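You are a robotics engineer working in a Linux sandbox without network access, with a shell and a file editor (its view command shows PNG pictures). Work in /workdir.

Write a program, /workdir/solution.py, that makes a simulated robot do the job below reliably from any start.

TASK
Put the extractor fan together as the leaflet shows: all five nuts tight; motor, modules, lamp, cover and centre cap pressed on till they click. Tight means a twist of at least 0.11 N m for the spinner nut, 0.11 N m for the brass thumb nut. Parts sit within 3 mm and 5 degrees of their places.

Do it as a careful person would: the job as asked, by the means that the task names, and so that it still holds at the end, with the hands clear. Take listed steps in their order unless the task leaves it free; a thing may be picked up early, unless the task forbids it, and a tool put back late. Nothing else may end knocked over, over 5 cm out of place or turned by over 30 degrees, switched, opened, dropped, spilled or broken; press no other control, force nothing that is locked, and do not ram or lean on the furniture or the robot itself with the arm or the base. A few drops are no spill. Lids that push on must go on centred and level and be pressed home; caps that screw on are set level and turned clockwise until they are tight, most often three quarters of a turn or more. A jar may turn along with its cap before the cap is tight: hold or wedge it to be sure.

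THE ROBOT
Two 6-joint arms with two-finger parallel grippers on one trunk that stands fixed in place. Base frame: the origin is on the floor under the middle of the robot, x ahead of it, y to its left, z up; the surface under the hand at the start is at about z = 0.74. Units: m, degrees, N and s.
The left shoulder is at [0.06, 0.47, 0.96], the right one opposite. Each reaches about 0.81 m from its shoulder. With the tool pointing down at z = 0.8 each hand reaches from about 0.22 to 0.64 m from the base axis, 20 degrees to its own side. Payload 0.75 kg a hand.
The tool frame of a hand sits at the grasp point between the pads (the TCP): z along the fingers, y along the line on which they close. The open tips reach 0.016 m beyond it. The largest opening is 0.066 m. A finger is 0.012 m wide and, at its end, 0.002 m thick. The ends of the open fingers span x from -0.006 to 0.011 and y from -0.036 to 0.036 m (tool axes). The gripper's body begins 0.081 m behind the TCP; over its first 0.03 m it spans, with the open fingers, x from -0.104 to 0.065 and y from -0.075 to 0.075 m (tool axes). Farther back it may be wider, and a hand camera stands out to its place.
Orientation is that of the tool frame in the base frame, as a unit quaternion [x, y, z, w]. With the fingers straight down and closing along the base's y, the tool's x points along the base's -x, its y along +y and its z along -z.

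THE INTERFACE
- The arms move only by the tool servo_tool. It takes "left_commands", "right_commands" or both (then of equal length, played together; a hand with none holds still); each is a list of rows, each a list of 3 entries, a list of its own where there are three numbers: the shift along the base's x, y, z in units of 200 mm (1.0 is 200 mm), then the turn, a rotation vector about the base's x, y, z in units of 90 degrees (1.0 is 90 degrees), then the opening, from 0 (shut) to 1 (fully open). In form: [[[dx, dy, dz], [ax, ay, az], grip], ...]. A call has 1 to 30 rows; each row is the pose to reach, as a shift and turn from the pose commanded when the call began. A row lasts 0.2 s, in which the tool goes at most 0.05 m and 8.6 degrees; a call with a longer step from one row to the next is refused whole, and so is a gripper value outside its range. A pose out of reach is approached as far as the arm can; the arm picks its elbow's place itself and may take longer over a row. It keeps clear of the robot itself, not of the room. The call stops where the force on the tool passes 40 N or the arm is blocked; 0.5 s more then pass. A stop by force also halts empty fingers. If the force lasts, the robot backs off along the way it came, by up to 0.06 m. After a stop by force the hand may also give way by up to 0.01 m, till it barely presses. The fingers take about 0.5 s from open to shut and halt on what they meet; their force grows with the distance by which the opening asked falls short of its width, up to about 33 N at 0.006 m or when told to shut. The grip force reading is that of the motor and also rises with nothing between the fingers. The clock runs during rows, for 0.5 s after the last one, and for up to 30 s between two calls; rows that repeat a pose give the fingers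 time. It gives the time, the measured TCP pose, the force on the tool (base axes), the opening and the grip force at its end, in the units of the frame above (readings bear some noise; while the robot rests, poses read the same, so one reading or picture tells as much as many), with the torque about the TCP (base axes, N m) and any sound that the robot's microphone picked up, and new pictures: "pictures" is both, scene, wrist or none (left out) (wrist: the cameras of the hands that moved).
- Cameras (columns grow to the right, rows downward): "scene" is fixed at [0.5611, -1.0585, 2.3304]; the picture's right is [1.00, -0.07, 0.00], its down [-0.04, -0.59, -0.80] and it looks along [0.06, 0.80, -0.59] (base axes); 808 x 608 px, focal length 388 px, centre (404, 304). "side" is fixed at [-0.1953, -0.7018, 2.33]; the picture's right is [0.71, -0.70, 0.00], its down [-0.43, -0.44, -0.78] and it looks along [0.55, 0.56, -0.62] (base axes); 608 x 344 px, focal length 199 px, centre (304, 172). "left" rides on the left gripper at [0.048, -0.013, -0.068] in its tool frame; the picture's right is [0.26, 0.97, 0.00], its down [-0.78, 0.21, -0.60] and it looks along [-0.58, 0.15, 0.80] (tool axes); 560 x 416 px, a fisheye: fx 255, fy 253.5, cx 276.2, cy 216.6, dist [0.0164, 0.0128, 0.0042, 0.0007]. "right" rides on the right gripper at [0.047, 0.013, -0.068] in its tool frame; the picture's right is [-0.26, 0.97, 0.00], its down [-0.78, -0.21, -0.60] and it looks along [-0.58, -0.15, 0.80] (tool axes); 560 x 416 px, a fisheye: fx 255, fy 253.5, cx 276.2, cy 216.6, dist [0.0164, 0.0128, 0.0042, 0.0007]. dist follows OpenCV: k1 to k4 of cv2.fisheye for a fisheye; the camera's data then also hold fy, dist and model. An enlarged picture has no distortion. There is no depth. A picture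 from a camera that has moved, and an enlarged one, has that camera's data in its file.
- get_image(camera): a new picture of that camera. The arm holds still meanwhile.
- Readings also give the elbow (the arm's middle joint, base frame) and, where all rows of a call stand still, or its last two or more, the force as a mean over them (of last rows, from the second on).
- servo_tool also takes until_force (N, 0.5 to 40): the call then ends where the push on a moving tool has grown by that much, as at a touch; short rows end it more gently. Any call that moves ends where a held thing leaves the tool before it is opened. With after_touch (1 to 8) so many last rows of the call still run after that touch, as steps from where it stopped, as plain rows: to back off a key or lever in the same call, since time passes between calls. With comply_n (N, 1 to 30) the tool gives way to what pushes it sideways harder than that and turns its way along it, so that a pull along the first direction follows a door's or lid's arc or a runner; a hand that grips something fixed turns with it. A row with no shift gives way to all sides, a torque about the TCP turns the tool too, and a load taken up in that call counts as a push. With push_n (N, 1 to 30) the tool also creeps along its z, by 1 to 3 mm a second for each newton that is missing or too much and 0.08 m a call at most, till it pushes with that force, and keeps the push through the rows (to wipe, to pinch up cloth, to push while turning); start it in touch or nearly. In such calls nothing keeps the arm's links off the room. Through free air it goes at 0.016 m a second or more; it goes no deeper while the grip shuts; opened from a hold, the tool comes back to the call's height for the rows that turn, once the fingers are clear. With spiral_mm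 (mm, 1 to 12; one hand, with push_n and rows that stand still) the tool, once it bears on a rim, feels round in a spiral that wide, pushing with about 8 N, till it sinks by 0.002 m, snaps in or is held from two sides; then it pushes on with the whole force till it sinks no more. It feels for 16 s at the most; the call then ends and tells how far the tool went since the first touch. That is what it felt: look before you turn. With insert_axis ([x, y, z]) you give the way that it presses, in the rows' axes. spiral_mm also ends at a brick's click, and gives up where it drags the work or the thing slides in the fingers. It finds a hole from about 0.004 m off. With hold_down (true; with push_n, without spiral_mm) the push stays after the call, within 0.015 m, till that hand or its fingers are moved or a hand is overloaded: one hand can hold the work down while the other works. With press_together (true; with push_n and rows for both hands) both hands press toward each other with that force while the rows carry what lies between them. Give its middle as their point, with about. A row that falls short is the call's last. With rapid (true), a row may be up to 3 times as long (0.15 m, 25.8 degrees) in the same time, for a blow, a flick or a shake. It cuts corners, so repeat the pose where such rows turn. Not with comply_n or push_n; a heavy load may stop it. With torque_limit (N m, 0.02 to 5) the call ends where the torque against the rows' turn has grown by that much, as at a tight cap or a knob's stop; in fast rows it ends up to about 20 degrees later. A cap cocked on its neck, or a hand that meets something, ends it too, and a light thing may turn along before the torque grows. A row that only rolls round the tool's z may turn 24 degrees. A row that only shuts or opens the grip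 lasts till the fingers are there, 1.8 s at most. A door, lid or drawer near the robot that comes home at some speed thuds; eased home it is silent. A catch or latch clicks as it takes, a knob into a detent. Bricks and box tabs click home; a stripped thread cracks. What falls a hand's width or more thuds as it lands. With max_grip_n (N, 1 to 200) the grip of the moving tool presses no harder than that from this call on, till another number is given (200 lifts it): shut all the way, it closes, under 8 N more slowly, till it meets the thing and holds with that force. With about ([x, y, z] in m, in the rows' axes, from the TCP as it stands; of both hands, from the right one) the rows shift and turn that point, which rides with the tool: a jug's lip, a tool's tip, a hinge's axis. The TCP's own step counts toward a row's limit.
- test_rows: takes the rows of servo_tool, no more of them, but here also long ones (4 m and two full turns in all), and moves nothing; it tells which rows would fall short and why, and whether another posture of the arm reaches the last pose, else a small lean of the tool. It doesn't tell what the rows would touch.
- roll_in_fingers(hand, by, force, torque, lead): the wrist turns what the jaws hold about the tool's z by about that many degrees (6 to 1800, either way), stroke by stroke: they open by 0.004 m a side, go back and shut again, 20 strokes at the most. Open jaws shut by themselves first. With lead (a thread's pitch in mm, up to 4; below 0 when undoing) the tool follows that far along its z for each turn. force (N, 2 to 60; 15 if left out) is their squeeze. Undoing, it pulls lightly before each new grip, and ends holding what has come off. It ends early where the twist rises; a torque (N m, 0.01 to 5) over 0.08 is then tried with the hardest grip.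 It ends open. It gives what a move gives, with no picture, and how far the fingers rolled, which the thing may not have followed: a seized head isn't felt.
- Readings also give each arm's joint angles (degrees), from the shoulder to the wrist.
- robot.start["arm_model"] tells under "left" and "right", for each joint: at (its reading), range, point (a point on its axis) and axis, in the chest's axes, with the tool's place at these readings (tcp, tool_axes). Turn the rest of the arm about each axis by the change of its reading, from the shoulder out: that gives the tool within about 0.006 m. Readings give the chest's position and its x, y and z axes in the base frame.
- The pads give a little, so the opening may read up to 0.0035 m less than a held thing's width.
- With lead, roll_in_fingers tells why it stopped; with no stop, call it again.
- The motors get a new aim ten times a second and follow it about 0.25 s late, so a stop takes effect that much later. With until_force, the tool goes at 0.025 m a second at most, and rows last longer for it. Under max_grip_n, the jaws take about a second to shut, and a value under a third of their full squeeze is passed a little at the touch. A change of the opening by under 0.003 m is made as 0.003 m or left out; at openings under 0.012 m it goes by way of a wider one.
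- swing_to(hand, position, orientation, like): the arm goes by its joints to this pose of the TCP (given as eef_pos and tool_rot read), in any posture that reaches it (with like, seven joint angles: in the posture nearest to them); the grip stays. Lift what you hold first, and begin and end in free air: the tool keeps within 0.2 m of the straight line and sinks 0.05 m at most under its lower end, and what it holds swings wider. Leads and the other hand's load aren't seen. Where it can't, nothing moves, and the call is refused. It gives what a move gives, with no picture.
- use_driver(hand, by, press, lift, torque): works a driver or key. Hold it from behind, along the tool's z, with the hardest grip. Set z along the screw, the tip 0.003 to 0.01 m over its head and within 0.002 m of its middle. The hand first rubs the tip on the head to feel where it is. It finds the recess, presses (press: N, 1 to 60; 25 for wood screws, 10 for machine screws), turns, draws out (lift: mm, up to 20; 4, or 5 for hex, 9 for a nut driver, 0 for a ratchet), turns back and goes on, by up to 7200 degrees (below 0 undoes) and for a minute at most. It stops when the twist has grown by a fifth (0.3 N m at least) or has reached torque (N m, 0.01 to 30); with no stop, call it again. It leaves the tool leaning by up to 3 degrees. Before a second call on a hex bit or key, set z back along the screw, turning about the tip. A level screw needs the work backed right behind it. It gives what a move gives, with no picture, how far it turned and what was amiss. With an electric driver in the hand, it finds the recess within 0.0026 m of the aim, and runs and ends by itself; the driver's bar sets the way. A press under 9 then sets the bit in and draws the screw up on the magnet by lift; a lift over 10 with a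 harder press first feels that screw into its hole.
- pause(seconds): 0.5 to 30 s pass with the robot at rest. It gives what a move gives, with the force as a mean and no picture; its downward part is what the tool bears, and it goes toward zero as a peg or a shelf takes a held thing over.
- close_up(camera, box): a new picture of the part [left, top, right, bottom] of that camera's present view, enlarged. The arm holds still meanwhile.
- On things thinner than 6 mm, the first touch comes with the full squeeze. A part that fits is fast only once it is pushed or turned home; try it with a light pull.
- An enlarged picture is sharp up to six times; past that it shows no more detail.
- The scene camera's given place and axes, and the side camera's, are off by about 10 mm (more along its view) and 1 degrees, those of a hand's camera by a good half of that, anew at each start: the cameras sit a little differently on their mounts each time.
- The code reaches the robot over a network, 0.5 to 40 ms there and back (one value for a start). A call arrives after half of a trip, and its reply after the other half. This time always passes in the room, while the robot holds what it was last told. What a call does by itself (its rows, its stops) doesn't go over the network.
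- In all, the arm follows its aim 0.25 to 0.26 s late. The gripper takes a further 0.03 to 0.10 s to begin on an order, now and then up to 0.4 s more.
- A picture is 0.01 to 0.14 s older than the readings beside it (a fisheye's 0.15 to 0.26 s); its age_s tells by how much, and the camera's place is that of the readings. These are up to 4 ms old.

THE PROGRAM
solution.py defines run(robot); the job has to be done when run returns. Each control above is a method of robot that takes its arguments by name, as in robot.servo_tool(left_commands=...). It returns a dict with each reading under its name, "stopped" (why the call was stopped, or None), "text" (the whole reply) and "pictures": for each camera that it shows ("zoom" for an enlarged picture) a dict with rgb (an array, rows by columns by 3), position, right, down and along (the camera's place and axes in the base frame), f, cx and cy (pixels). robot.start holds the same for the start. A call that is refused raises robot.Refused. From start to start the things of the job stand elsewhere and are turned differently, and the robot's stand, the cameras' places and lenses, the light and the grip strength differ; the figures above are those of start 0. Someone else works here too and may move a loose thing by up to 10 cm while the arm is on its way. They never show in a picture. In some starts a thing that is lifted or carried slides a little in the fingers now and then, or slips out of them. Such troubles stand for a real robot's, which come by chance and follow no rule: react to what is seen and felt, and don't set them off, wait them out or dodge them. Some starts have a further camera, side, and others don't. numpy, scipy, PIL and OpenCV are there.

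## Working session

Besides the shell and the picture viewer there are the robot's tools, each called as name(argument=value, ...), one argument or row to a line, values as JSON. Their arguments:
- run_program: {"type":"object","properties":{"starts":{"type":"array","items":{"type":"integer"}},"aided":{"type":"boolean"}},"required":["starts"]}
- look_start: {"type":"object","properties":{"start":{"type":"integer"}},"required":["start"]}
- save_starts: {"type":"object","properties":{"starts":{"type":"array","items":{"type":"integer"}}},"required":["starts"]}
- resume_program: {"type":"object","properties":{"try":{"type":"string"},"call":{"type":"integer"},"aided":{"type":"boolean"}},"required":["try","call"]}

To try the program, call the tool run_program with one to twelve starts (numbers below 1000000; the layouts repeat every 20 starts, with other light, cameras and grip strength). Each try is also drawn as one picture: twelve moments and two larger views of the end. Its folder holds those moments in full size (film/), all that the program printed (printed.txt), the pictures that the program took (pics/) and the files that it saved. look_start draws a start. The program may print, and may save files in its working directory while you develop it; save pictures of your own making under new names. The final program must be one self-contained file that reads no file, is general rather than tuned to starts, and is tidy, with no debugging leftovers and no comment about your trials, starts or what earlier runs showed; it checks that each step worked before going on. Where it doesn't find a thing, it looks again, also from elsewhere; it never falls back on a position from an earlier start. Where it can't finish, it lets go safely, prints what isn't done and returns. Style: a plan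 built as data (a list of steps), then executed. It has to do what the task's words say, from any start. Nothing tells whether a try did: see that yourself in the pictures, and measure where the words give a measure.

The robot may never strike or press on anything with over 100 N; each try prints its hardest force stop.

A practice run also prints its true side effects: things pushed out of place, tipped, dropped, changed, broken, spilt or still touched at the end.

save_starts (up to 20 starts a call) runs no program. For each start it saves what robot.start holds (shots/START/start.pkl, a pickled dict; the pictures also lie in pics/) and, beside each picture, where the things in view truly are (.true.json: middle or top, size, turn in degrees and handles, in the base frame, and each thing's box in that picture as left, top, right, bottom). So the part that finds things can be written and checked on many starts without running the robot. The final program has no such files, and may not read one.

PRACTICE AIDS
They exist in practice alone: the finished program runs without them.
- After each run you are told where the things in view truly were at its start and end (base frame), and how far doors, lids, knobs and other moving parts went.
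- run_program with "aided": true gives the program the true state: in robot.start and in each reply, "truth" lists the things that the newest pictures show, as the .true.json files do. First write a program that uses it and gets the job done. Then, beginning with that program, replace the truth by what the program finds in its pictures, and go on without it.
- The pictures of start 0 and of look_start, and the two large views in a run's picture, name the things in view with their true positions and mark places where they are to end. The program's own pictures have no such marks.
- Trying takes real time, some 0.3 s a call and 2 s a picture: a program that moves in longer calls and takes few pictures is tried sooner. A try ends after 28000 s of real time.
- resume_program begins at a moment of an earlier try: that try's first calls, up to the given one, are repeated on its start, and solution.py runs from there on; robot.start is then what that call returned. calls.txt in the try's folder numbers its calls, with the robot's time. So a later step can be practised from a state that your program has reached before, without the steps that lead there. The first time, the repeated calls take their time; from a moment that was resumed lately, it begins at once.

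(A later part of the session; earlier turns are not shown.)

```bash
cd /workdir; cat src/s5b_find.py src/s6_bench.py src/s7_hands.py
```

```text
# ------------------------------------------------------------------------------ finding parts

def resting_poses(kind, point, terrain):
    """The ways in which a part may rest with its middle over a point or lean on a step there, in groups."""
    rim = np.c_[np.cos(around(24)), np.sin(around(24)), np.zeros(24)]
    under, near, far = (terrain.height(point + rim * radius) for radius in (1, 7, min(kind.radius, 45) + 5))
    spins = turn("z", np.arange(0, 360 / kind.symmetry, np.clip(600 / kind.radius, 6, 12)) * DEG if kind.symmetry else [0])
    faces = turn("z", [0, np.pi / 2] if kind.symmetry == 2 else [0])
    attitudes = {UPRIGHT: spins, LYING: products(turn("z", around(24)), turn("x", LYING) @ faces),
                 UPSIDE_DOWN: turn("x", np.pi) @ spins}
    levels = [np.median(under)] + [level for level in (near.min(), near.max()) if abs(level - np.median(under)) > 5]
    groups = [(attitudes[rest], level) for rest in kind.rests for level in levels]
    if 5 < np.ptp(far) < 15:
        x, y, _ = (far - far.mean()) @ rim
        uphill = turn("z", np.arctan2(y, x))
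        leans = np.array([0.4, 0.75]) * min(np.arctan2(12, kind.radius), 45 * DEG)
        groups.append((products(uphill @ turn("y", -leans) @ inverse(uphill), spins), far.min()))
    groups = [(poses @ move(z=-kind.waist), level) for poses, level in groups]
    return [move(point[0], point[1], level - apply(poses, kind.hull)[..., 2].min(1)) @ poses for poses, level in groups]


def tidied(kind, pose):
    """A measured pose with a slight lean taken out and, for a round part, with its x axis level."""
    axis = pose[:3, 2]
    rest = min(kind.rests, key=lambda rest: abs(lean(pose) - rest))
    tidy = from_vector(np.r_[0, 0, 0, unit([-axis[1], axis[0], 0]) * (rest - lean(pose))])
    if abs(lean(pose) - rest) < min(6 * DEG, 1.5 / kind.radius):
        pose = move(*kind.middle(pose)) @ tidy @ move(*-kind.middle(pose)) @ pose
    if not kind.symmetry:
        across = pose[2, :2] if length(pose[2, :2]) > 1e-3 else pose[1, :2]
        pose = pose @ turn("z", np.arctan2(-across[0], across[1]))
    return pose


def rate(view, kind, match, whole=True):
    """Lowers a match's score for paint that is missing, for what is out of sight and for an unlikely lean."""
    eye = (inverse(match.pose) @ view.pose)[:3, 3]
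    score = match.score * (1.0 if lean(match.pose) < 50 * DEG else 0.93)
    for index, (points, (paint, _, _, needed)) in enumerate(zip(kind.patches, kind.coats)):
        facing = points[~kind.shape.hides(points, eye)]
        facing = apply(match.pose, facing * [0.9, 0.9, 1])
        shown = facing[view.shows(facing)]
        if index == 0 and whole:
            score *= np.sqrt(len(shown) / max(len(facing), 1))
        if len(shown) > 0.1 * len(points):
            score *= 0.2 + 0.8 * min(1, view.painted(paint, shown).mean() / needed)
    return Match(match.pose, score, match.information)


def examine(view, kind, groups, radius):
    """The best match of a part within radius of the poses; each group of them gets its chance."""
    step = np.clip(kind.radius / 8, 1.3, 3.0)
    found = []
    for poses in groups:
        found += sweep(view, kind.shape, poses, disc(radius, step), step, 3, 70, 2 if len(poses) < 3 else 1, screened=True)
    found += [pose @ move(z=kind.height) @ turn("x", np.pi) for pose in found if abs(lean(pose) - LYING) < 0.1]
    spreads = [25, 25, 2.0, 0.06, 0.06, 1]
    return max((rate(view, kind, fit([view], kind.shape, pose, 1.5 * step, (pose, spreads, move(*kind.middle(pose)))))
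                for pose in found), key=lambda match: match.score)


def spot(view, kinds, terrain, zone):
    """Candidates for the kinds of parts in a zone (x and y range), from patches of their paint: (kind, match) pairs."""
    cell = 2.5
    xs, ys = (np.arange(low, high, cell) for low, high in zone)
    points = lattice(xs, ys, [0.0])
    points[:, 2] = terrain.height(points)
    shown = view.shows(points + [0, 0, 10]) & (length(points - view.pose[:3, 3]) < 480)
    candidates = []
    for kind in kinds:
        patch = np.zeros(len(points), np.float32)
        patch[shown] = view.painted(kind.coats[0][0], points[shown] + [0, 0, min(0.7 * kind.height, 28)])
        size = min(kind.radius, 50) / cell
        narrow, wide = (cv2.GaussianBlur(patch.reshape(len(xs), len(ys)), (0, 0), share * size) for share in (0.55, 1.3))
        blobs = (narrow - 0.7 * wide).ravel()
        for _ in range(5 if kind is NUT else 3):
            if blobs.max() < 0.25 * kind.coats[0][3]:
                break
            point = points[blobs.argmax()]
            blobs[length(points - point) < 1.5 * kind.radius] = 0
            candidates.append((kind, examine(view, kind, resting_poses(kind, point, terrain), 8 + 0.35 * kind.radius)))
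    return candidates


# ------------------------------------------------------------------------------------- bench

@dataclass(eq=False)
class Part:
    kind: Kind
    pose: np.ndarray = None     # where it was last seen or held
    lost: bool = True
    seat: np.ndarray = None     # its pose in the housing's frame once it has been let go there


PART_SURE, PART_SEEN = 0.56, 0.36
CALIBRATION_VIEWS = ((260, 0, 25, 0), (230, 50, 35, -50), (230, -50, 35, 60), (200, 0, 12, 100), (300, 0, 45, -20),
                     (220, 0, 15, -100))


class Bench:
    """The table as the robot knows it, and the looking that keeps this up to date."""

    def __init__(self, robot, kinds):
        self.link = Link(robot)
        self.arms = [Arm(self.link, name) for name in ("left", "right")]
        self.housing = None
        self.leaflet = (ROOM_FOR_LEAFLET, move(z=TABLE))
        self.boards = {}
        self.parts = [Part(kind) for kind in kinds]
        self.decoys = []        # kinds and places at which a close look found nothing

    def holder(self, part):
        return next((arm for arm in self.arms if arm.load and arm.load[0] is part), None)

    def loose(self):
        return [part for part in self.parts if not part.lost and part.seat is None and not self.holder(part)]

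    def front(self):
        """The x up to which the table is known to reach."""
        return min(pose[0, 3] for pose in self.boards.values()) - 170

    def assembly(self, without=None):
        """The shape of the housing with what has been put on it."""
        shape = Shape(HOUSING.spacing)
        shape.add(HOUSING, np.eye(4), edged=True)
        for part in self.parts:
            if part.seat is not None and part is not without:
                shape.add(part.kind.shape, part.seat, edged=part.kind in (GRILLE, COVER))
        return shape

    def things(self, without=None):
        """Shapes and poses of what stands on the table, without a part or the HOUSING."""
        things = [self.leaflet] + [(BOARD, on_table(pose)) for pose in self.boards.values()]
        things += [(part.kind.shape, part.pose) for part in self.loose() if part is not without]
        if self.housing is not None and without is not HOUSING:
            things.append((self.assembly(without), on_table(self.housing)))
        return things

    def terrain(self, without=None):
        return Terrain(self.things(without))

    def high_terrain(self):
        """The terrain with room for things that may be anywhere."""
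        return Terrain(self.things() + [(ROOM_FOR_PARTS, move(z=TABLE))])

    def use(self, arm):
        """Gets the other arm out of the way."""
        park(self.arms[arm is self.arms[0]], self.high_terrain())
        return arm

    def nearest_arm(self, point):
        return min(self.arms, key=lambda arm: length(arm.shoulder[:3, 3] - point))

    def look(self, arm, point, radius, without=None):
        """A view in which the known things, but for one, count as blocking the sight."""
        view = arm.look(point, radius)
        view.screens += [(shape, pose) for shape, pose in self.things(without)
                         if shape not in (BOARD, ROOM_FOR_LEAFLET) and length(pose[:3, 3] - point) < radius + 260]
        if arm.load and arm.load[0] is not without:
            view.screens.append((arm.load[0].kind.shape, arm.tool() @ arm.load[1]))
        return view

    def calibrate(self, side):
        """Measures an arm's errors on its fingers and on the housing; the second arm takes on the first one's frame."""
        arm, terrain = self.use(self.arms[side]), self.high_terrain()
        fingers = {}
        for bearing, aside in ((0, 0), (25, 70), (-25, -70), (0, 0)):
            centre = np.array([440, aside, TABLE]) if self.housing is None else self.housing[:3, 3]
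            go_to_view(arm, terrain, centre + [0, 0, 30], 400, bearing, 20, 0)
            for opening in (24, WIDEST):
                sight = fingers.get(opening) or sight_fingers(arm, opening, 5 if fingers else 16)
                if sight:
                    fingers[opening] = sight
                    calibrate(arm, list(fingers.values()), [])
            arm.set_grip(WIDEST, rest=0)
            sights = self._sight_housing(arm, terrain, centre, list(fingers.values())) if fingers else []
            if len(sights) < 5:
                continue
            housing, misfits = calibrate(arm, list(fingers.values()), sights)
            if (misfits > 25).sum() > 1:
                continue
            if self.housing is not None:
                gap = inverse(self.housing) @ housing
                if length(gap[:3, 3]) < 40 and abs(heading(gap)) < 4 * DEG:
                    housing, _ = calibrate(arm, list(fingers.values()), sights, self.housing)
            self.housing = housing
            return
        raise Trouble("the housing was not seen well enough")

    @staticmethod
    def _sight_housing(arm, terrain, centre, fingers):
        """Matches the housing from several sides, calibrating along the way."""
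        view = arm.look(centre + [0, 0, 30], 250)
        match = search_housing(view, HOUSING, centre, 130)
        if match.score < HOUSING_SEEN - 0.08:
            return []
        sights = [(arm.joints(), in_camera(view, match))]
        for place in CALIBRATION_VIEWS:
            housing, _ = calibrate(arm, fingers, sights)
            go_to_view(arm, terrain, housing[:3, 3] + [0, 0, 30], *place)
            view = arm.look(housing[:3, 3] + [0, 0, 30], 135)
            match = refind_housing(view, HOUSING, housing, 25)
            if match.score < HOUSING_SEEN:
                match = search_housing(view, HOUSING, housing[:3, 3], 95)
            if match.score > HOUSING_SEEN:
                sights.append((arm.joints(), in_camera(view, match)))
        return sights

    def find_leaflet(self):
        """Finds the leaflet's stand; failing that, room is left for it all along the back of the table."""
        arm = self.use(self.arms[0])
        point = np.array([700, self.housing[1, 3] + 30, TABLE + 100])
        for bearing, roll in ((-45, 45), (-60, 0), (-30, -30)):
            go_to_view(arm, self.high_terrain(), point, 440, bearing, 50, roll)
            view = arm.look(point, 320).without_print()
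            match = search_flat(view, LEAFLET, point + [30, 0, 0], 190, np.arange(-20, 21, 4) * DEG)
            if match.score > 0.4:
                self.leaflet = (LEAFLET, on_table(match.pose))
                return

    def find_board(self, side):
        """Finds the board on an arm's side, and takes its mat as the camera's measure of colour."""
        arm = self.use(self.arms[side])
        point = np.array([420, 0.8 * self.housing[1, 3] + 330 * arm.side, TABLE + BOARD_THICKNESS])
        for bearing, slant in ((0, 10), (40, 25), (-40, 25), (90, 15)):
            go_to_view(arm, self.high_terrain(), point, 400, bearing, slant)
            view = arm.look(point, 300)
            match = search_flat(view, BOARD, point, 160, around(45, np.pi))
            if match.score > 0.33:
                self.boards[side] = match.pose
                mat = apply(match.pose, lattice(spread(-120, 120, 8), spread(-120, 120, 8), [BOARD_THICKNESS]))
                arm.neutral = arm.neutral + np.median(view.sample(view.tones(), mat[view.shows(mat)]), axis=0)
                return
        raise Trouble(f"the {arm.name} board was not found")

    def find_housing(self, arm):
        """Measures the housing again from some way off, wherever it is by now."""
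        self.use(arm)
        shape, centre = self.assembly(), self.housing[:3, 3] + [0, 0, 30]
        for distance, bearing, radius in ((240, 0, 150), (330, 35, 240), (330, -35, 240), (420, 0, 320)):
            go_to_view(arm, self.high_terrain(), centre, distance, bearing, 25)
            view = self.look(arm, centre, radius, without=HOUSING)
            match = refind_housing(view, shape, self.housing, 25, (on_table(self.housing), FLAT))
            if match.score < HOUSING_SEEN:
                match = search_housing(view, shape, centre, radius - 55)
            if match.score > HOUSING_SEEN - 0.04:
                self.housing = match.pose
                return
        raise Trouble("the housing was not found again")

    def find_parts(self):
        """Looks at one stretch of the table after another until the lost parts are found."""
        wanted = [part for part in self.parts if part.lost]
        xs, ys = np.arange(self.front() - 10, 670, 10.0), np.arange(-680, 681, 10.0)
        points = lattice(xs, ys, [TABLE + 15])
        interest = self._interest(points, wanted).astype(np.float32)
        ground, terrain = self.terrain(), self.high_terrain()
        candidates, scores, arm = [], {}, None
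        for count in range(22):
            worth = cv2.GaussianBlur(interest.reshape(len(xs), len(ys)), (0, 0), 5, borderType=cv2.BORDER_CONSTANT).ravel()
            point = points[(worth * (np.where(points[:, 1] * arm.side > 0, 1, 0.2) if arm else 1)).argmax()]
            arm = self.use(self.nearest_arm(point))
            arm.grip = WIDEST
            go_to_view(arm, terrain, point, 280, (0, 40, -40)[count % 3] * (count > 7 or len(wanted) < 3), 18)
            view = self.look(arm, point, 155)
            kinds = {part.kind for part in wanted if scores.get(part, 0) < PART_SURE + 0.1}
            zone = ((max(xs[0], point[0] - 230), point[0] + 230), (point[1] - 230, point[1] + 230))
            candidates += spot(view, sorted(kinds, key=lambda kind: kind.name), ground, zone)
            shown = view.shows(points).reshape(len(xs), len(ys)).astype(np.uint8)
            interest *= 1 - 0.9 * cv2.erode(shown, np.ones((5, 5))).ravel()
            interest *= 1 - 0.5 * np.exp(-np.square(length(points - point) / 50))
            scores = self._assign(wanted, candidates)
            if min(scores.values()) > max(PART_SURE - 0.02 * max(count - 3 - len(wanted) // 2, 0), PART_SEEN):
                break
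        for part in wanted:
            part.lost = scores[part] < PART_SEEN

    def _interest(self, points, wanted):
        """How likely it is that a wanted part lies at each point."""
        interest = np.full(len(points), 0.01)
        for part in wanted:
            if part.pose is not None:
                interest += np.exp(-0.5 * np.square(length(points[:, :2] - part.pose[:2, 3]) / 75))
        for board in self.boards.values():
            beyond = (np.abs(apply(inverse(board), points)[:, :2]) - [135, 150]).max(1)
            interest += np.clip((75 - beyond) / 40, 0, 1) * (1 if any(part.pose is None for part in wanted) else 0.03)
        return interest

    def _assign(self, wanted, candidates):
        """Gives each wanted part the best candidate that overlaps nothing surer; returns the scores."""
        def worth(entry):
            kind, middle = entry[0], entry[0].middle(entry[1].pose)
            on_housing = (np.abs(inverse(self.housing) @ np.r_[middle, 1])[:2] < [108, 80]).all()
            misled = sum(other is kind and length(middle - place) < 15 for other, place in self.decoys)
            return entry[1].score * (0.75 if on_housing else 1) * 0.75 ** misled

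        taken = [(part.kind, part.pose) for part in self.loose()]
        scores = dict.fromkeys(wanted, 0.0)
        for kind, match in sorted(candidates, key=worth, reverse=True):
            part = next((part for part in wanted if part.kind is kind and not scores[part]), None)
            apart = all(length((kind.middle(match.pose) - other.middle(pose))[:2]) > 0.85 * (kind.core + other.core)
                        for other, pose in taken)
            if part and apart and worth((kind, match)) >= PART_SEEN:
                scores[part], part.pose = worth((kind, match)), tidied(kind, match.pose)
                taken.append((kind, match.pose))
        return scores

    def measure_loose(self, arm, part):
        """Measures a loose part from close by; it is lost if it is not there."""
        kind, middle = part.kind, part.kind.middle(part.pose)
        view = self.look(arm, middle, kind.radius + 24, without=part)
        match = examine(view, kind, [part.pose[None]] + resting_poses(kind, middle, self.terrain(part)), 15)
        if match.score < PART_SEEN:
            part.lost = True
            self.decoys.append((kind, middle))
        else:
            part.pose = tidied(kind, match.pose)

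    def measure_held(self, arm):
        """Measures the part in the fingers, and the housing under it; tells whether the housing was where expected."""
        part, held = arm.load
        kind, tool = part.kind, arm.tool()
        view = self.look(arm, (tool @ held)[:3, 3], max(65, kind.radius + 15), without=HOUSING)
        view.screens.pop()
        poses = tool @ PAD @ turn("y", np.arange(-14, 15, 7) * DEG) @ inverse(PAD) @ held
        offsets = lattice(spread(-8, 8, 0.8), [-0.8, 0, 0.8], spread(-8, 8, 0.8)) @ tool[:3, :3].T
        found = sweep(view, kind.shape, poses, offsets, 0.8, 8, peaks=3, screened=True)
        matches = [fit([view], kind.shape, pose, 1.5, (pose, [2, 2, 2, 0.03, 0.03, 0.05])) for pose in [tool @ held] + found]
        match = max(matches, key=lambda match: match.score + 0.03 * (match is matches[0]))
        if match.score > 0.3:
            arm.load = (part, inverse(tool) @ match.pose)
        view.screens.append((kind.shape, tool @ arm.load[1]))
        return self._measure_housing(view, None)

    def _measure_housing(self, view, without):
        match = refind_housing(view, self.assembly(without), self.housing, 12, (on_table(self.housing), FLAT))
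        if match.score > HOUSING_SEEN - 0.08:
            self.housing = match.pose
        return match.score > HOUSING_SEEN - 0.08

    def measure_seated(self, arm, part, reach):
        """The pose in the housing's frame of a part that is up to reach above its seat, or None if it is not there."""
        kind = part.kind
        view = self.look(arm, kind.middle(self.housing @ part.seat), max(65, kind.radius + 15), without=HOUSING)
        view.screens.append((kind.shape, self.housing @ part.seat))
        if not self._measure_housing(view, part):
            raise Trouble("the housing is not where it was")
        view.screens[-1] = (self.assembly(part), self.housing)
        poses = self.housing @ part.seat @ turn("z", around(12, 72 * DEG) if kind is IMPELLER else [0])
        found = sweep(view, kind.shape, poses, disc(1, 1, np.arange(-2, reach + 2)), 1.0, 3, peaks=3, screened=True)
        match = max((rate(view, kind, fit([view], kind.shape, pose, 2.0, (pose, [0.2, 0.2, 9, 0.02, 0.02, 1])), False)
                     for pose in [poses[0]] + found), key=lambda match: match.score)
        return inverse(self.housing) @ match.pose if match.score > PART_SEEN else None


# ------------------------------------------------------------------------------------- grasps

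PAD = move(z=FINGERTIP - 3)
STANDOFF = 38.0
GAP_TO_TAKE, GAP_TO_LET_GO = 14.0, 9.0


@dataclass
class Grasps:
    """Ways to hold a kind of part: tool poses in its frame, with what tells them apart."""
    poses: np.ndarray
    widths: np.ndarray
    azimuths: np.ndarray
    pitches: np.ndarray     # of the tool, off the part's axis
    costs: np.ndarray


@lru_cache(maxsize=None)
def grasps_of(kind):
    if kind in (SENSOR, TIMER, COVER):
        sides = [(90 * DEG + k * np.pi / 2, kind.widths[k % 2]) for k in range(4) if kind.widths[k % 2]]
    else:
        sides = [(angle, kind.widths[0]) for angle in around(20)]
    pitches = [10, 20, 28] + [36, 44, 52, 70, 90, 110] * (LYING in kind.rests) + [128, 136, 144, 170] * (UPSIDE_DOWN in kind.rests)
    side, pitch, lift = lattice(np.arange(len(sides)), np.r_[0, pitches, np.negative(pitches)] * DEG, [0, 2]).T
    azimuth, width = np.array(sides)[side.astype(int)].T
    height = np.where(np.abs(pitch) < 30 * DEG, kind.tips + 3, kind.waist)
    pad = inverse(PAD @ move(np.where(pitch == 0, 0, 2.5), 0, lift))
    return Grasps(move(z=height) @ turn("z", azimuth) @ turn("y", pitch) @ DOWN @ pad, width, azimuth, pitch, 0.2 * lift)


def hand_costs(arm, poses, openings, terrain, least=0.3):
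    """How awkward it is to put the open hand at each pose; infinite where it cannot go or would touch something."""
    costs = np.where(lean(DOWN @ poses) < 58 * DEG, strain(arm.solve(poses)), np.inf)
    for way_in in (poses @ move(z=-STANDOFF), move(z=60) @ poses):
        costs += 0.3 * strain(arm.solve(way_in))
    openings = np.minimum(np.broadcast_to(openings, costs.shape), WIDEST)
    for opening in np.unique(openings):
        some = np.flatnonzero(np.isfinite(costs) & (openings == opening))
        for batch in np.array_split(some, len(some) // 400 + 1):
            fingers, body = hand_points(round(opening))
            tight, loose = terrain.gap(poses[batch], fingers), terrain.gap(poses[batch], body, True)
            costs[batch] += np.where((tight < least) | (loose < 3), np.inf, np.clip(1 - loose / 20, 0, 1))
            costs[batch] += np.clip(-terrain.gap(poses[batch], fingers, True) / 10, 0, 0.6)
    return costs


def reach_costs(arm, points):
    """How awkward it is to work at points with the fingers straight down."""
    offset = points - arm.shoulder[:3, 3]
    poses = move(*np.moveaxis(points, -1, 0)) @ turn("z", np.arctan2(offset[..., 1], offset[..., 0])) @ DOWN @ inverse(PAD)
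    far = 0.3 * np.square(np.clip(length(offset[..., :2]) / 100 - 4.8, 0, None))
    return strain(arm.solve(poses)) + 0.3 * strain(arm.solve(move(z=65) @ poses)) + far


# ------------------------------------------------------------------------------ fine movement

def miss(arm, goal, tip):
    """Shift and turn, in the base's axes, that a point of the hand lacks from where a tool pose would put it."""
    now, wanted = arm.tool() @ tip, goal @ tip
    return np.r_[wanted[:3, 3] - now[:3, 3], to_vector(wanted @ inverse(now))[3:]]


def glide(arm, goal, step=12.0):
    """Moves the hand along a straight line."""
    arm.follow(arm.straight(arm.tool(), goal, step), rest=1)


def settle(arm, goal, tip, sideways, above):
    """Lowers a point of the hand to within the given distances beside and above its place; tells if that worked."""
    for _ in range(9):
        error = miss(arm, goal, tip)
        if length(error[:2]) < sideways and error[2] > -above:
            return True
        if error[2] > 0.5:
            return False
        error[2] = min(0.55 * (error[2] + 0.4 * above), -0.3)
        arm.nudge(error, tip)
    return False


def descend(arm, goal, tip, force, step):
    """Lowers a point of the hand along the vertical through its place, until the force is met or it is 4 mm past it."""
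    for _ in range(25):
        error = miss(arm, goal, tip)
        if arm.push() > force or error[2] > 4:
            return
        drift = error[:2] * np.clip(1 - 0.5 / max(length(error[:2]), 1e-3), 0, 1)
        arm.nudge(np.r_[0.6 * drift, -np.clip(-error[2] / 2, 2.0, step), 0.4 * error[3:]], tip)


def grab(arm, goal, width):
    """Goes from a short way off to a tool pose and shuts the fingers on something of that width."""
    arm.grip = min(width + GAP_TO_TAKE, WIDEST)
    waypoints = [arm.tool(), goal @ move(z=-26), goal @ move(z=-7)]
    arm.follow(np.concatenate([arm.straight(start, end, 10.0) for start, end in zip(waypoints, waypoints[1:])]), rest=1)
    settle(arm, goal, PAD, 1.2, 1.2)
    arm.set_grip(0, rest=3)
    if not grips(arm, width):
        let_go(arm, width)
        raise Trouble(f"the {arm.name} hand missed its hold")


def grips(arm, width):
    return -4.5 < arm.width() - width < 2.5


def let_go(arm, width):
    """Opens the fingers a little with the hand at rest, and draws them back."""
    arm.load = None
    arm.rest_at(arm.joints(), max(width, arm.width()) + GAP_TO_LET_GO)
    glide(arm, arm.tool() @ move(z=-45))
```

```bash
cd /workdir; cat src/s8_fitter.py
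```

```text
# ------------------------------------------------------------------------------------ fitting

@dataclass
class Thread:
    pitch: float
    span: float         # how far above its seat the nut takes the thread
    torque: float       # N m


@dataclass(eq=False)
class Fitting:
    """How one part goes on the housing."""
    kind: Kind
    seat: np.ndarray    # in the housing's frame
    entry: float        # how far above its seat the part first meets what takes it
    clicks: bool = False
    thread: Thread = None
    hover: float = 22.0

    def steepest_grasp(self):
        return (21 if self.clicks or self.kind is GRILLE else 1 if self.thread else 11) * DEG


@dataclass
class Hold:
    """A planned grasp, and the pose in which the part is to be put down again if it cannot go on from there."""
    arm: Arm
    tool: np.ndarray
    width: float
    relay: np.ndarray = None


TOUCH, HARDEST_PRESS = 6.0, 34.0
RELAY_COST = 1.2
STROKE = 160 * DEG


class Fitter(Bench):
    """Moves the housing and the parts."""

    def __init__(self, robot, fittings):
        super().__init__(robot, [fitting.kind for fitting in fittings])
        self.to_do = list(fittings)
        for arm in self.arms:
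            arm.reset_aim()

    def _pair_costs(self, housings, part, fitting):
        """For each pose of the housing, the cost of a fitting with a part."""
        points = (housings @ fitting.seat @ move(z=fitting.kind.tips + 3))[:, :3, 3]
        own = None if part.pose is None else self.holder(part) or self.nearest_arm(part.pose[:3, 3])
        costs = np.min([reach_costs(arm, points) + RELAY_COST * (own not in (arm, None)) for arm in self.arms], axis=0)
        if self.leaflet[0] is LEAFLET:
            costs += np.square(np.clip(apply(inverse(self.leaflet[1]), points)[:, 0] + 220, 0, None) / 50)
        return np.minimum(costs, 50)

    def _work_costs(self, housings, kind):
        """For each pose of the housing, the cost of all open fittings of a kind, and the best order of its parts."""
        parts = [part for part in self.parts if part.kind is kind and part.seat is None]
        fittings = [fitting for fitting in self.to_do if fitting.kind is kind][-len(parts):]
        table = {(part, fitting): self._pair_costs(housings, part, fitting) for part in parts for fitting in fittings}
        orders = list(permutations(parts))
        costs = np.array([sum((table[pair] for pair in zip(order, fittings)), np.zeros(len(housings))) for order in orders])
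        return costs.min(0), orders[costs[:, 0].argmin()]

    def bring_housing(self):
        """Slides the housing to where the arms reach its seats well."""
        x, y, angle = lattice(np.arange(285, 500, 15), np.arange(-300, 301, 15), around(24)).T
        places = move(x, y, TABLE) @ turn("z", angle) @ move(-DUCT_X)
        for _ in range(5):
            here, others = on_table(self.housing), self.terrain(HOUSING)
            poses = np.r_[[here], places[self._room_for_housing(places, others, 4)]]
            costs = sum(self._work_costs(poses, kind)[0] for kind in {fitting.kind for fitting in self.to_do})
            for part in self.loose():
                beyond = length(np.clip(np.abs((inverse(poses) @ part.pose)[:, :2, 3]) - [108, 80], 0, None))
                costs += 0.6 * np.clip(1 - (beyond - part.kind.core) / 35, 0, 1)
            costs[1:] += 0.5 + length(poses[1:, :3, 3] - here[:3, 3]) / 500 + 0.25 * np.abs(heading(inverse(here) @ poses[1:]))
            terrain = self.terrain()
            holds = [(arm, *self._holds_on_housing(arm, terrain)) for arm in self.arms]
            better = np.argsort(costs)[:(costs < costs[0]).sum()]
            drag = next(filter(None, (self._plan_drag(here, poses[index], holds, others) for index in better)), None)
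            if drag is None:
                return
            self._drag(*drag)

    def _room_for_housing(self, poses, terrain, margin):
        plate = lattice(spread(-108 - margin, 108 + margin, 9), spread(-80 - margin, 80 + margin, 9), [0])
        rim = plate[(np.abs(plate[:, :2]) > [108 + margin - 1, 80 + margin - 1]).any(1)]
        free = (terrain.gap(poses, rim, wide=margin > 0) > -2) & (apply(poses, rim)[..., 0].min(1) > self.front())
        for part in self.loose():
            free &= (np.abs((inverse(poses) @ part.pose)[:, :2, 3]) > [108, 80]).any(1)
        return free

    def _holds_on_housing(self, arm, terrain):
        """Tool poses in the housing's frame, widths and costs, for holds on the duct's wall or on the cover."""
        cover = next((part for part in self.parts if part.kind is COVER and part.seat is not None), None)
        if cover:
            poses, width = cover.seat @ grasps_of(COVER).poses, COVER.widths[0]
        else:
            angle, side, pitch = lattice(around(18), [-90 * DEG, 90 * DEG], np.arange(-30, 31, 10) * DEG).T
            poses = move(DUCT_X, 0, 50) @ turn("z", angle) @ move(51.65) @ turn("z", side) @ turn("y", pitch) @ DOWN @ inverse(PAD)
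            width = 3.5
        costs = hand_costs(arm, self.housing @ poses, width + GAP_TO_TAKE + 4, terrain)
        costs += lean(DOWN @ poses) + length(poses[:, :2, 3]) / 100
        return poses[np.isfinite(costs)], width, costs[np.isfinite(costs)]

    def _plan_drag(self, start, end, holds, terrain):
        """The best hold by which the housing can be slid from one pose to another, or None."""
        turned = heading(inverse(start) @ end)
        shares = np.linspace(0, 1, int(max(length(end[:3, 3] - start[:3, 3]) / 12, abs(turned) / (5 * DEG))) + 2)
        way = move(*(shares[:, None] * (end - start)[:3, 3]).T) @ start @ turn("z", shares * turned)
        if not self._room_for_housing(way[2:], terrain, 0).all():
            return None
        options = []
        for arm, poses, width, costs in holds:
            tools = way[:, None] @ poses
            joints = arm.solve(tools)
            costs = costs + strain(joints).max(0, initial=0) + 0.3 * strain(arm.solve(tools[-1] @ move(z=-50)))
            costs[np.abs(np.diff(joints, axis=0)).max((0, 2), initial=0) > 20 * DEG] = np.inf
            for index in np.argsort(costs)[:min(6, np.isfinite(costs).sum())]:
                if terrain.room(tools[:, index], 20, wide=True).min() > 8:
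                    options.append((costs[index], (arm, poses[index], width, way)))
        return min(options, key=lambda option: option[0])[1] if options else None

    def _drag(self, arm, hold, width, way):
        self.use(arm).grip = WIDEST
        travel(arm, self.housing @ hold @ move(z=-STANDOFF - 20), self.terrain())
        view = self.look(arm, (self.housing @ hold)[:3, 3], 110, without=HOUSING)
        if self._measure_housing(view, None) and length(self.housing[:3, 3] - way[0, :3, 3]) < 15:
            grab(arm, self.housing @ hold, width)
            try:
                arm.follow(arm.solve(move(z=2) @ way[1:] @ hold))
            finally:
                self.housing = on_table(arm.tool() @ inverse(hold))
                let_go(arm, width + 6)
        arm.grip = WIDEST
        self.find_housing(arm)

    def _seat_costs(self, arm, fitting, holds, widths, terrain):
        """The costs of the hand at a fitting's seat, for each heading of the part and each hold, with those seats."""
        seats = fitting.seat @ (MOTOR if fitting.kind is IMPELLER else fitting.kind).spins
        costs = hand_costs(arm, products(self.housing @ seats, holds), np.tile(widths + GAP_TO_LET_GO, len(seats)), terrain, -1.0)
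        return costs.reshape(len(seats), -1), seats

    def _plan_hold(self, part, fitting):
        """The best grasp with which a part can go on, or else one with which it can be put down in a better way."""
        grasps, terrain = grasps_of(part.kind), self.terrain(part)
        tools = part.pose @ grasps.poses
        picks, options = {}, []
        for arm in self.arms:
            picks[arm] = hand_costs(arm, tools, grasps.widths + GAP_TO_TAKE, terrain) + grasps.costs
            picks[arm] += 0.5 * effort(arm, tools) + np.square(lean(DOWN @ tools))
            direct = np.flatnonzero((np.abs(grasps.pitches) < fitting.steepest_grasp()) & np.isfinite(picks[arm]))
            direct = direct[np.argsort((picks[arm] + 1.5 * np.abs(grasps.pitches))[direct])[:60]]
            if len(direct):
                costs = self._seat_costs(arm, fitting, grasps.poses[direct], grasps.widths[direct], terrain)[0].min(0)
                costs += (picks[arm] + 1.5 * np.abs(grasps.pitches))[direct]
                options.append((costs.min(), Hold(arm, tools[direct[costs.argmin()]], grasps.widths[direct[costs.argmin()]])))
        if min((cost for cost, _ in options), default=np.inf) > 2 + RELAY_COST:
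            for arm in self.arms:
                for pitch in np.unique(grasps.pitches[np.isfinite(picks[arm])]):
                    index = np.where(grasps.pitches == pitch, picks[arm], np.inf).argmin()
                    cost, relay = self._plan_relay(arm, fitting, grasps.poses[index], grasps.widths[index], terrain)
                    options.append((cost + picks[arm][index] + 2 + RELAY_COST, Hold(arm, tools[index], grasps.widths[index], relay)))
        cost, hold = min(options, key=lambda option: option[0], default=(np.inf, None))
        if np.isinf(cost):
            raise Trouble(f"no hand can take the {part.kind.name}")
        return hold

    def _plan_relay(self, arm, fitting, hold, width, terrain):
        """The cost and pose of the best way to put a held part down, so that it can be taken better afterwards."""
        kind = fitting.kind
        spots = lattice(np.arange(self.front() + kind.radius + 15, 560, 20), np.arange(-560, 561, 20), [0.0])
        spots = spots[terrain.level_spots(spots, kind.radius + (24 if kind.radius < 40 else 8))]
        spots[:, 2] = terrain.height(spots)
        seat = (self.housing @ fitting.seat)[:3, 3]
        servers = [other for other in self.arms if np.isfinite(reach_costs(other, seat))] or self.arms
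        worth = np.min([reach_costs(other, spots + [0, 0, kind.waist]) + 0.5 * min(reach_costs(other, seat), 9)
                        for other in servers], axis=0) + length(spots - seat) / 500
        frames = products(move(*spots.T), turn("z", around(12)))
        across = turn("z", np.arctan2(hold[0, 1], hold[1, 1]))
        best = (np.inf, None)
        for rest in set(kind.rests) | {-LYING if LYING in kind.rests else UPRIGHT}:
            attitude = turn("y", rest) @ across @ move(z=-kind.waist)
            if lean(DOWN @ attitude @ hold) > 55 * DEG:
                continue
            poses = frames @ move(z=-apply(attitude, kind.hull)[:, 2].min()) @ attitude
            if abs(rest) == LYING:
                costs = np.min([strain(arm.solve(frames @ turn("y", rest / 2) @ turn("z", roll) @ DOWN @ inverse(PAD)))
                                for roll in (0, np.pi)], axis=0) + np.repeat(reach_costs(arm, spots), 12)
            else:
                costs = np.repeat(reach_costs(arm, spots) if rest else worth, 12)
            costs = costs + 2.5 * abs(rest) + np.square(lean(DOWN @ attitude @ hold)) + 0.3 * effort(arm, poses @ hold)
            order = np.argsort(costs)[:min(np.isfinite(costs).sum(), 300)]
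            costs = costs[order] + hand_costs(arm, poses[order] @ hold, width + GAP_TO_LET_GO, terrain)
            if len(order) and costs.min() < best[0]:
                best = (costs.min(), poses[order[costs.argmin()]])
        return best

    def _take(self, part, fitting):
        """Gets a part into a hand that can put it on, by way of the table if it must be turned or passed across."""
        looks = 0
        for _ in range(16):
            if part.lost:
                self.find_parts()
                if part.lost:
                    raise Trouble(f"the {part.kind.name} was not found")
            hold = self._plan_hold(part, fitting)
            arm = self.use(hold.arm)
            away = inverse(hold.tool @ move(z=-STANDOFF)) @ arm.tool()
            if not looks or length(away[:3, 3]) > 14 or length(to_vector(away)[3:]) > (12 if looks < 3 else 25) * DEG:
                arm.grip = WIDEST
                travel(arm, hold.tool @ move(z=-STANDOFF), self.terrain())
                self.measure_loose(arm, part)
                looks = 0 if part.lost else looks + 1
                continue
            grab(arm, hold.tool, hold.width)
            x, _, z = (inverse(arm.tool()) @ hold.tool @ PAD)[:3, 3] - PAD[:3, 3]
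            arm.load = (part, move(x, 0, z) @ inverse(hold.tool) @ part.pose)
            if hold.relay is None:
                return arm
            self._put_down(arm, hold.relay)
            looks = 0
        raise Trouble(f"the {part.kind.name} could not be taken")

    def _carry(self, arm, goal):
        """Takes the held part to a tool pose."""
        width = arm.width()
        travel(arm, goal, self.terrain())
        if arm.width() < width - 4:
            raise Trouble(f"the {arm.load[0].kind.name} slipped out")

    def _put_down(self, arm, pose):
        part, held = arm.load
        goal = pose @ inverse(held)
        self._carry(arm, move(z=16) @ goal)
        glide(arm, move(z=5) @ goal, 5.0)
        descend(arm, goal, PAD, arm.push() + TOUCH - 1, 2.0)
        part.pose = move(*(arm.tool() @ held - pose)[:2, 3]) @ pose
        let_go(arm, arm.width() + 2)

    def _put_aside(self, arm, fitting):
        """Puts the held part down on a free spot."""
        part, held = arm.load
        _, pose = self._plan_relay(arm, fitting, inverse(held), arm.width(), self.terrain())
        if pose is None:
            raise Trouble(f"there is no room to put the {part.kind.name} down")
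        self._put_down(arm, pose)

    def _offer(self, arm, fitting):
        """Brings the held part over its seat and measures both there. Returns the seat, turned as the part will go in."""
        for _ in range(4):
            hold = inverse(arm.load[1])
            costs, seats = self._seat_costs(arm, fitting, hold[None], np.array([arm.width()]), self.terrain())
            tools = move(z=fitting.entry + fitting.hover) @ self.housing @ seats @ hold
            costs = costs[:, 0] + effort(arm, tools)
            if fitting.thread:
                costs += 3 * (arm.solve(tools)[:, 5] + STROKE)
            if np.isinf(costs.min()):
                self._put_aside(arm, fitting)
                raise Trouble(f"the {arm.name} hand cannot put the {fitting.kind.name} on as it holds it")
            seat = seats[costs.argmin()]
            self._carry(arm, tools[costs.argmin()])
            if not self.measure_held(arm):
                self.find_housing(arm)
            elif length((inverse(self.housing @ seat) @ arm.tool() @ arm.load[1])[:2, 3]) < 9:
                break
        else:
            raise Trouble("the housing was not seen under the part")
        held = arm.load[1]
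        if fitting.thread and (length(fitting.kind.middle(held)[:2]) > 2.6 or lean(DOWN @ held) > 7 * DEG
                               or not 0.5 < held[2, 3] - FINGERTIP < 8):
            self._put_aside(arm, fitting)
            raise Trouble(f"the {fitting.kind.name} was not straight in the fingers")
        if fitting.thread:
            arm.load = (arm.load[0], move(*fitting.kind.middle(held)) @ DOWN @ turn("z", heading(DOWN @ held))
                        @ move(z=-fitting.kind.waist))
        if fitting.kind.symmetry in (0, IMPELLER.symmetry):
            seat = seat @ turn("z", heading(inverse(self.housing @ seat) @ arm.tool() @ arm.load[1]))
        return seat

    def _height(self, arm, seat):
        """How far the held part is above its seat."""
        return (inverse(self.housing @ seat) @ arm.tool() @ arm.load[1])[2, 3]

    def _insert(self, arm, fitting, seat):
        """Lowers the held part into what takes it, feeling for the way in if it stops at the entry."""
        held = arm.load[1]
        goal = self.housing @ seat @ inverse(held)
        glide(arm, move(z=fitting.entry + 11) @ goal, 5.0)
        force = arm.push() + TOUCH
        settle(arm, move(z=fitting.entry + 0.5) @ goal, held, 0.7, 2.5)
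        descend(arm, move(z=fitting.entry - 8) @ goal if fitting.entry > 12 else goal, held, force, 2.0)
        if self._height(arm, seat) > fitting.entry - 2.8:
            arm.feel_round(8, 3)
        if fitting.entry > 12 and self._height(arm, seat) < fitting.entry - 2.8:
            descend(arm, goal, held, force, 7.0)

    def _press(self, arm):
        """Presses harder and harder until there is a click; tells whether there was."""
        clicks = self.link.clicks
        for _ in range(16):
            if self.link.clicks > clicks or arm.push() > HARDEST_PRESS:
                break
            arm.bear_down(3.0)
        return self.link.clicks > clicks

    def _press_with_tips(self, arm, part):
        """Presses a part that sits in its place with the fingertips; tells whether it clicked."""
        kind = part.kind
        arm.grip = float(np.clip(kind.widths[0] - 8, 6, 24))
        top = kind.shape.skin[length(kind.shape.skin[:, :2]) > arm.grip / 2, 2].max()
        tip = move(3, 0, FINGERTIP)
        poses = self.housing @ part.seat @ move(z=top) @ turn("z", around(4 if kind.symmetry else 12)) @ DOWN @ inverse(tip)
        costs = effort(arm, poses)
        if np.isinf(costs.min()):
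            raise Trouble(f"the {arm.name} hand cannot press the {kind.name}")
        goal, clicks = poses[costs.argmin()], self.link.clicks
        travel(arm, move(z=30) @ goal, self.terrain())
        glide(arm, move(z=12) @ goal, 5.0)
        descend(arm, goal, tip, arm.push() + TOUCH, 3.0)
        self._press(arm)
        glide(arm, move(z=50) @ arm.tool())
        return self.link.clicks > clicks

    def _screw(self, arm, fitting, part):
        """Turns the held nut down stroke by stroke and then tight, and lets it go."""
        thread, width = fitting.thread, fitting.kind.widths[0]
        seated = self.housing @ fitting.seat @ move(z=fitting.kind.tips + 3) @ DOWN @ inverse(PAD)
        squeezed = arm.width()

        def regrip(turns, roll, push):
            joints = arm.solve(move(z=max(thread.span - thread.pitch * turns, 0.3)) @ seated)
            arm.rest_at(np.r_[joints[:5], arm.aim[5]], squeezed + GAP_TO_LET_GO)
            arm.load, part.seat = None, fitting.seat
            arm.roll(roll)
            arm.set_grip(squeezed - 6, rest=1)
            if not grips(arm, width):
                raise Trouble(f"the {fitting.kind.name} was not there to be gripped again")
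            arm.bear_down(push, rest=0)

        for stroke in range(1, 15):
            snug = arm.roll(STROKE, torque=0.08)
            if arm.load and self._height(arm, fitting.seat) > thread.span + 1.6:
                if snug or stroke > 2:
                    raise Trouble(f"the {fitting.kind.name} did not take the thread")
                arm.roll(-STROKE)
                continue
            regrip(9 if snug else stroke * STROKE / np.pi, -STROKE, 16 if snug else 10)
            if snug and arm.roll(-STROKE + 140 * DEG, 5 * DEG, thread.torque):
                let_go(arm, width + 2)
                return
        raise Trouble(f"the {fitting.kind.name} did not get tight")

    def _put_on(self, arm, fitting, part):
        """Puts the held part on and lets it go; tells whether it clicked home or got tight."""
        seat, clicks = self._offer(arm, fitting), self.link.clicks
        self._insert(arm, fitting, seat)
        if fitting.thread:
            arm.rest_at(arm.joints(), 0)
            arm.bear_down(10, rest=0)
            self._screw(arm, fitting, part)
            return True
        clicked = fitting.clicks and (self.link.clicks > clicks or self._press(arm))
        if not clicked and self._height(arm, seat) > (fitting.entry - 2.5 if fitting.clicks else 3.5):
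            raise Trouble(f"the {fitting.kind.name} did not go in")
        part.seat = seat
        let_go(arm, fitting.kind.widths[0] if fitting.kind is not TIMER else 0)
        return clicked

    def _see_seated(self, fitting, part, arm):
        """How high a part that was let go at its seat sits above it; None if it is not there or askew."""
        for bearing in (None, 30, -30):
            if bearing is not None:
                arm = self.use(min(self.arms, key=lambda arm: min(reach_costs(arm, (self.housing @ part.seat)[:3, 3]), 99)))
                arm.grip = WIDEST
                self.find_housing(arm)
                go_to_view(arm, self.terrain(), part.kind.middle(self.housing @ part.seat), 140 + part.kind.radius, bearing, 22)
            elif arm is None:
                continue
            pose = self.measure_seated(arm, part, fitting.entry)
            if pose is not None and length((pose - part.seat)[:2, 3]) < 2.8 and lean(pose) < 8 * DEG:
                return arm, pose[2, 3] - part.seat[2, 3]
        return arm, None

    def fit_part(self, fitting):
        """Carries out a fitting and makes sure that it worked, trying again in whatever way is called for."""
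        part = self._work_costs(self.housing[None], fitting.kind)[1][0]
        for attempt in range(8):
            try:
                if self._try_fitting(fitting, part, attempt):
                    self.to_do.remove(fitting)
                    return
            except Trouble as trouble:
                print(f"{fitting.kind.name}: {trouble}; trying again")
                self._recover(fitting)
        raise Trouble(f"the {fitting.kind.name} could not be fitted")

    def _try_fitting(self, fitting, part, attempt):
        arm, fast = None, False
        if part.seat is None:
            if attempt % 3 == 2 and self.holder(part):
                self._put_aside(self.holder(part), fitting)
            if not self.holder(part) and self._pair_costs(self.housing[None], part, fitting)[0] > 4:
                self.bring_housing()
            arm = self.holder(part) or self._take(part, fitting)
            fast = self._put_on(arm, fitting, part)
            if fast and fitting.clicks:
                return True
        for _ in range(3):
            arm, height = self._see_seated(fitting, part, arm)
            if height is None or not (fitting.clicks or fitting.thread) and height > 2.5:
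                part.pose, part.lost, part.seat = self.housing @ part.seat, True, None
                raise Trouble(f"the {fitting.kind.name} is not in its place")
            if height < 2.0 and fast or not (fitting.clicks or fitting.thread):
                return True
            if fitting.clicks:
                if self._press_with_tips(arm, part):
                    return True
            else:
                poses = self.housing @ part.seat @ move(z=max(height, 0) + part.kind.tips + 3) @ MOTOR.spins @ DOWN @ inverse(PAD)
                goal = poses[np.abs(arm.solve(poses)[:, 5] + STROKE - 15 * DEG).argmin()]
                travel(arm, goal @ move(z=-STANDOFF), self.terrain())
                grab(arm, goal, part.kind.widths[0])
                arm.bear_down(10, rest=0)
                self._screw(arm, fitting, part)
            fast = True
        raise Trouble(f"the {fitting.kind.name} does not go all the way home")

    def _recover(self, fitting):
        """Gets the hands free after a trouble; a part that has left the fingers is looked for at its seat or below."""
        for arm in self.arms:
            if arm.load and arm.width() < 0.5 * min(filter(None, arm.load[0].kind.widths)):
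                part, held = arm.load
                arm.load, part.pose = None, arm.tool() @ held
                if length((part.pose - self.housing @ fitting.seat)[:2, 3]) < 12:
                    part.seat = fitting.seat @ turn("z", heading(inverse(self.housing) @ part.pose))
                else:
                    part.lost = True
            if arm.tool()[2, 3] > TABLE + 170:
                continue
            try:
                if arm.load:
                    glide(arm, move(z=30) @ arm.tool())
                else:
                    let_go(arm, arm.width() + 2)
            except Trouble as trouble:
                print(f"while getting clear: {trouble}")

    def clear_hands(self):
        """Puts down what is still held and takes both hands away."""
        for arm in self.arms:
            if arm.load:
                self._put_aside(self.use(arm), next(fitting for fitting in self.to_do if fitting.kind is arm.load[0].kind))
        for arm in self.arms:
            park(arm, self.high_terrain())
```

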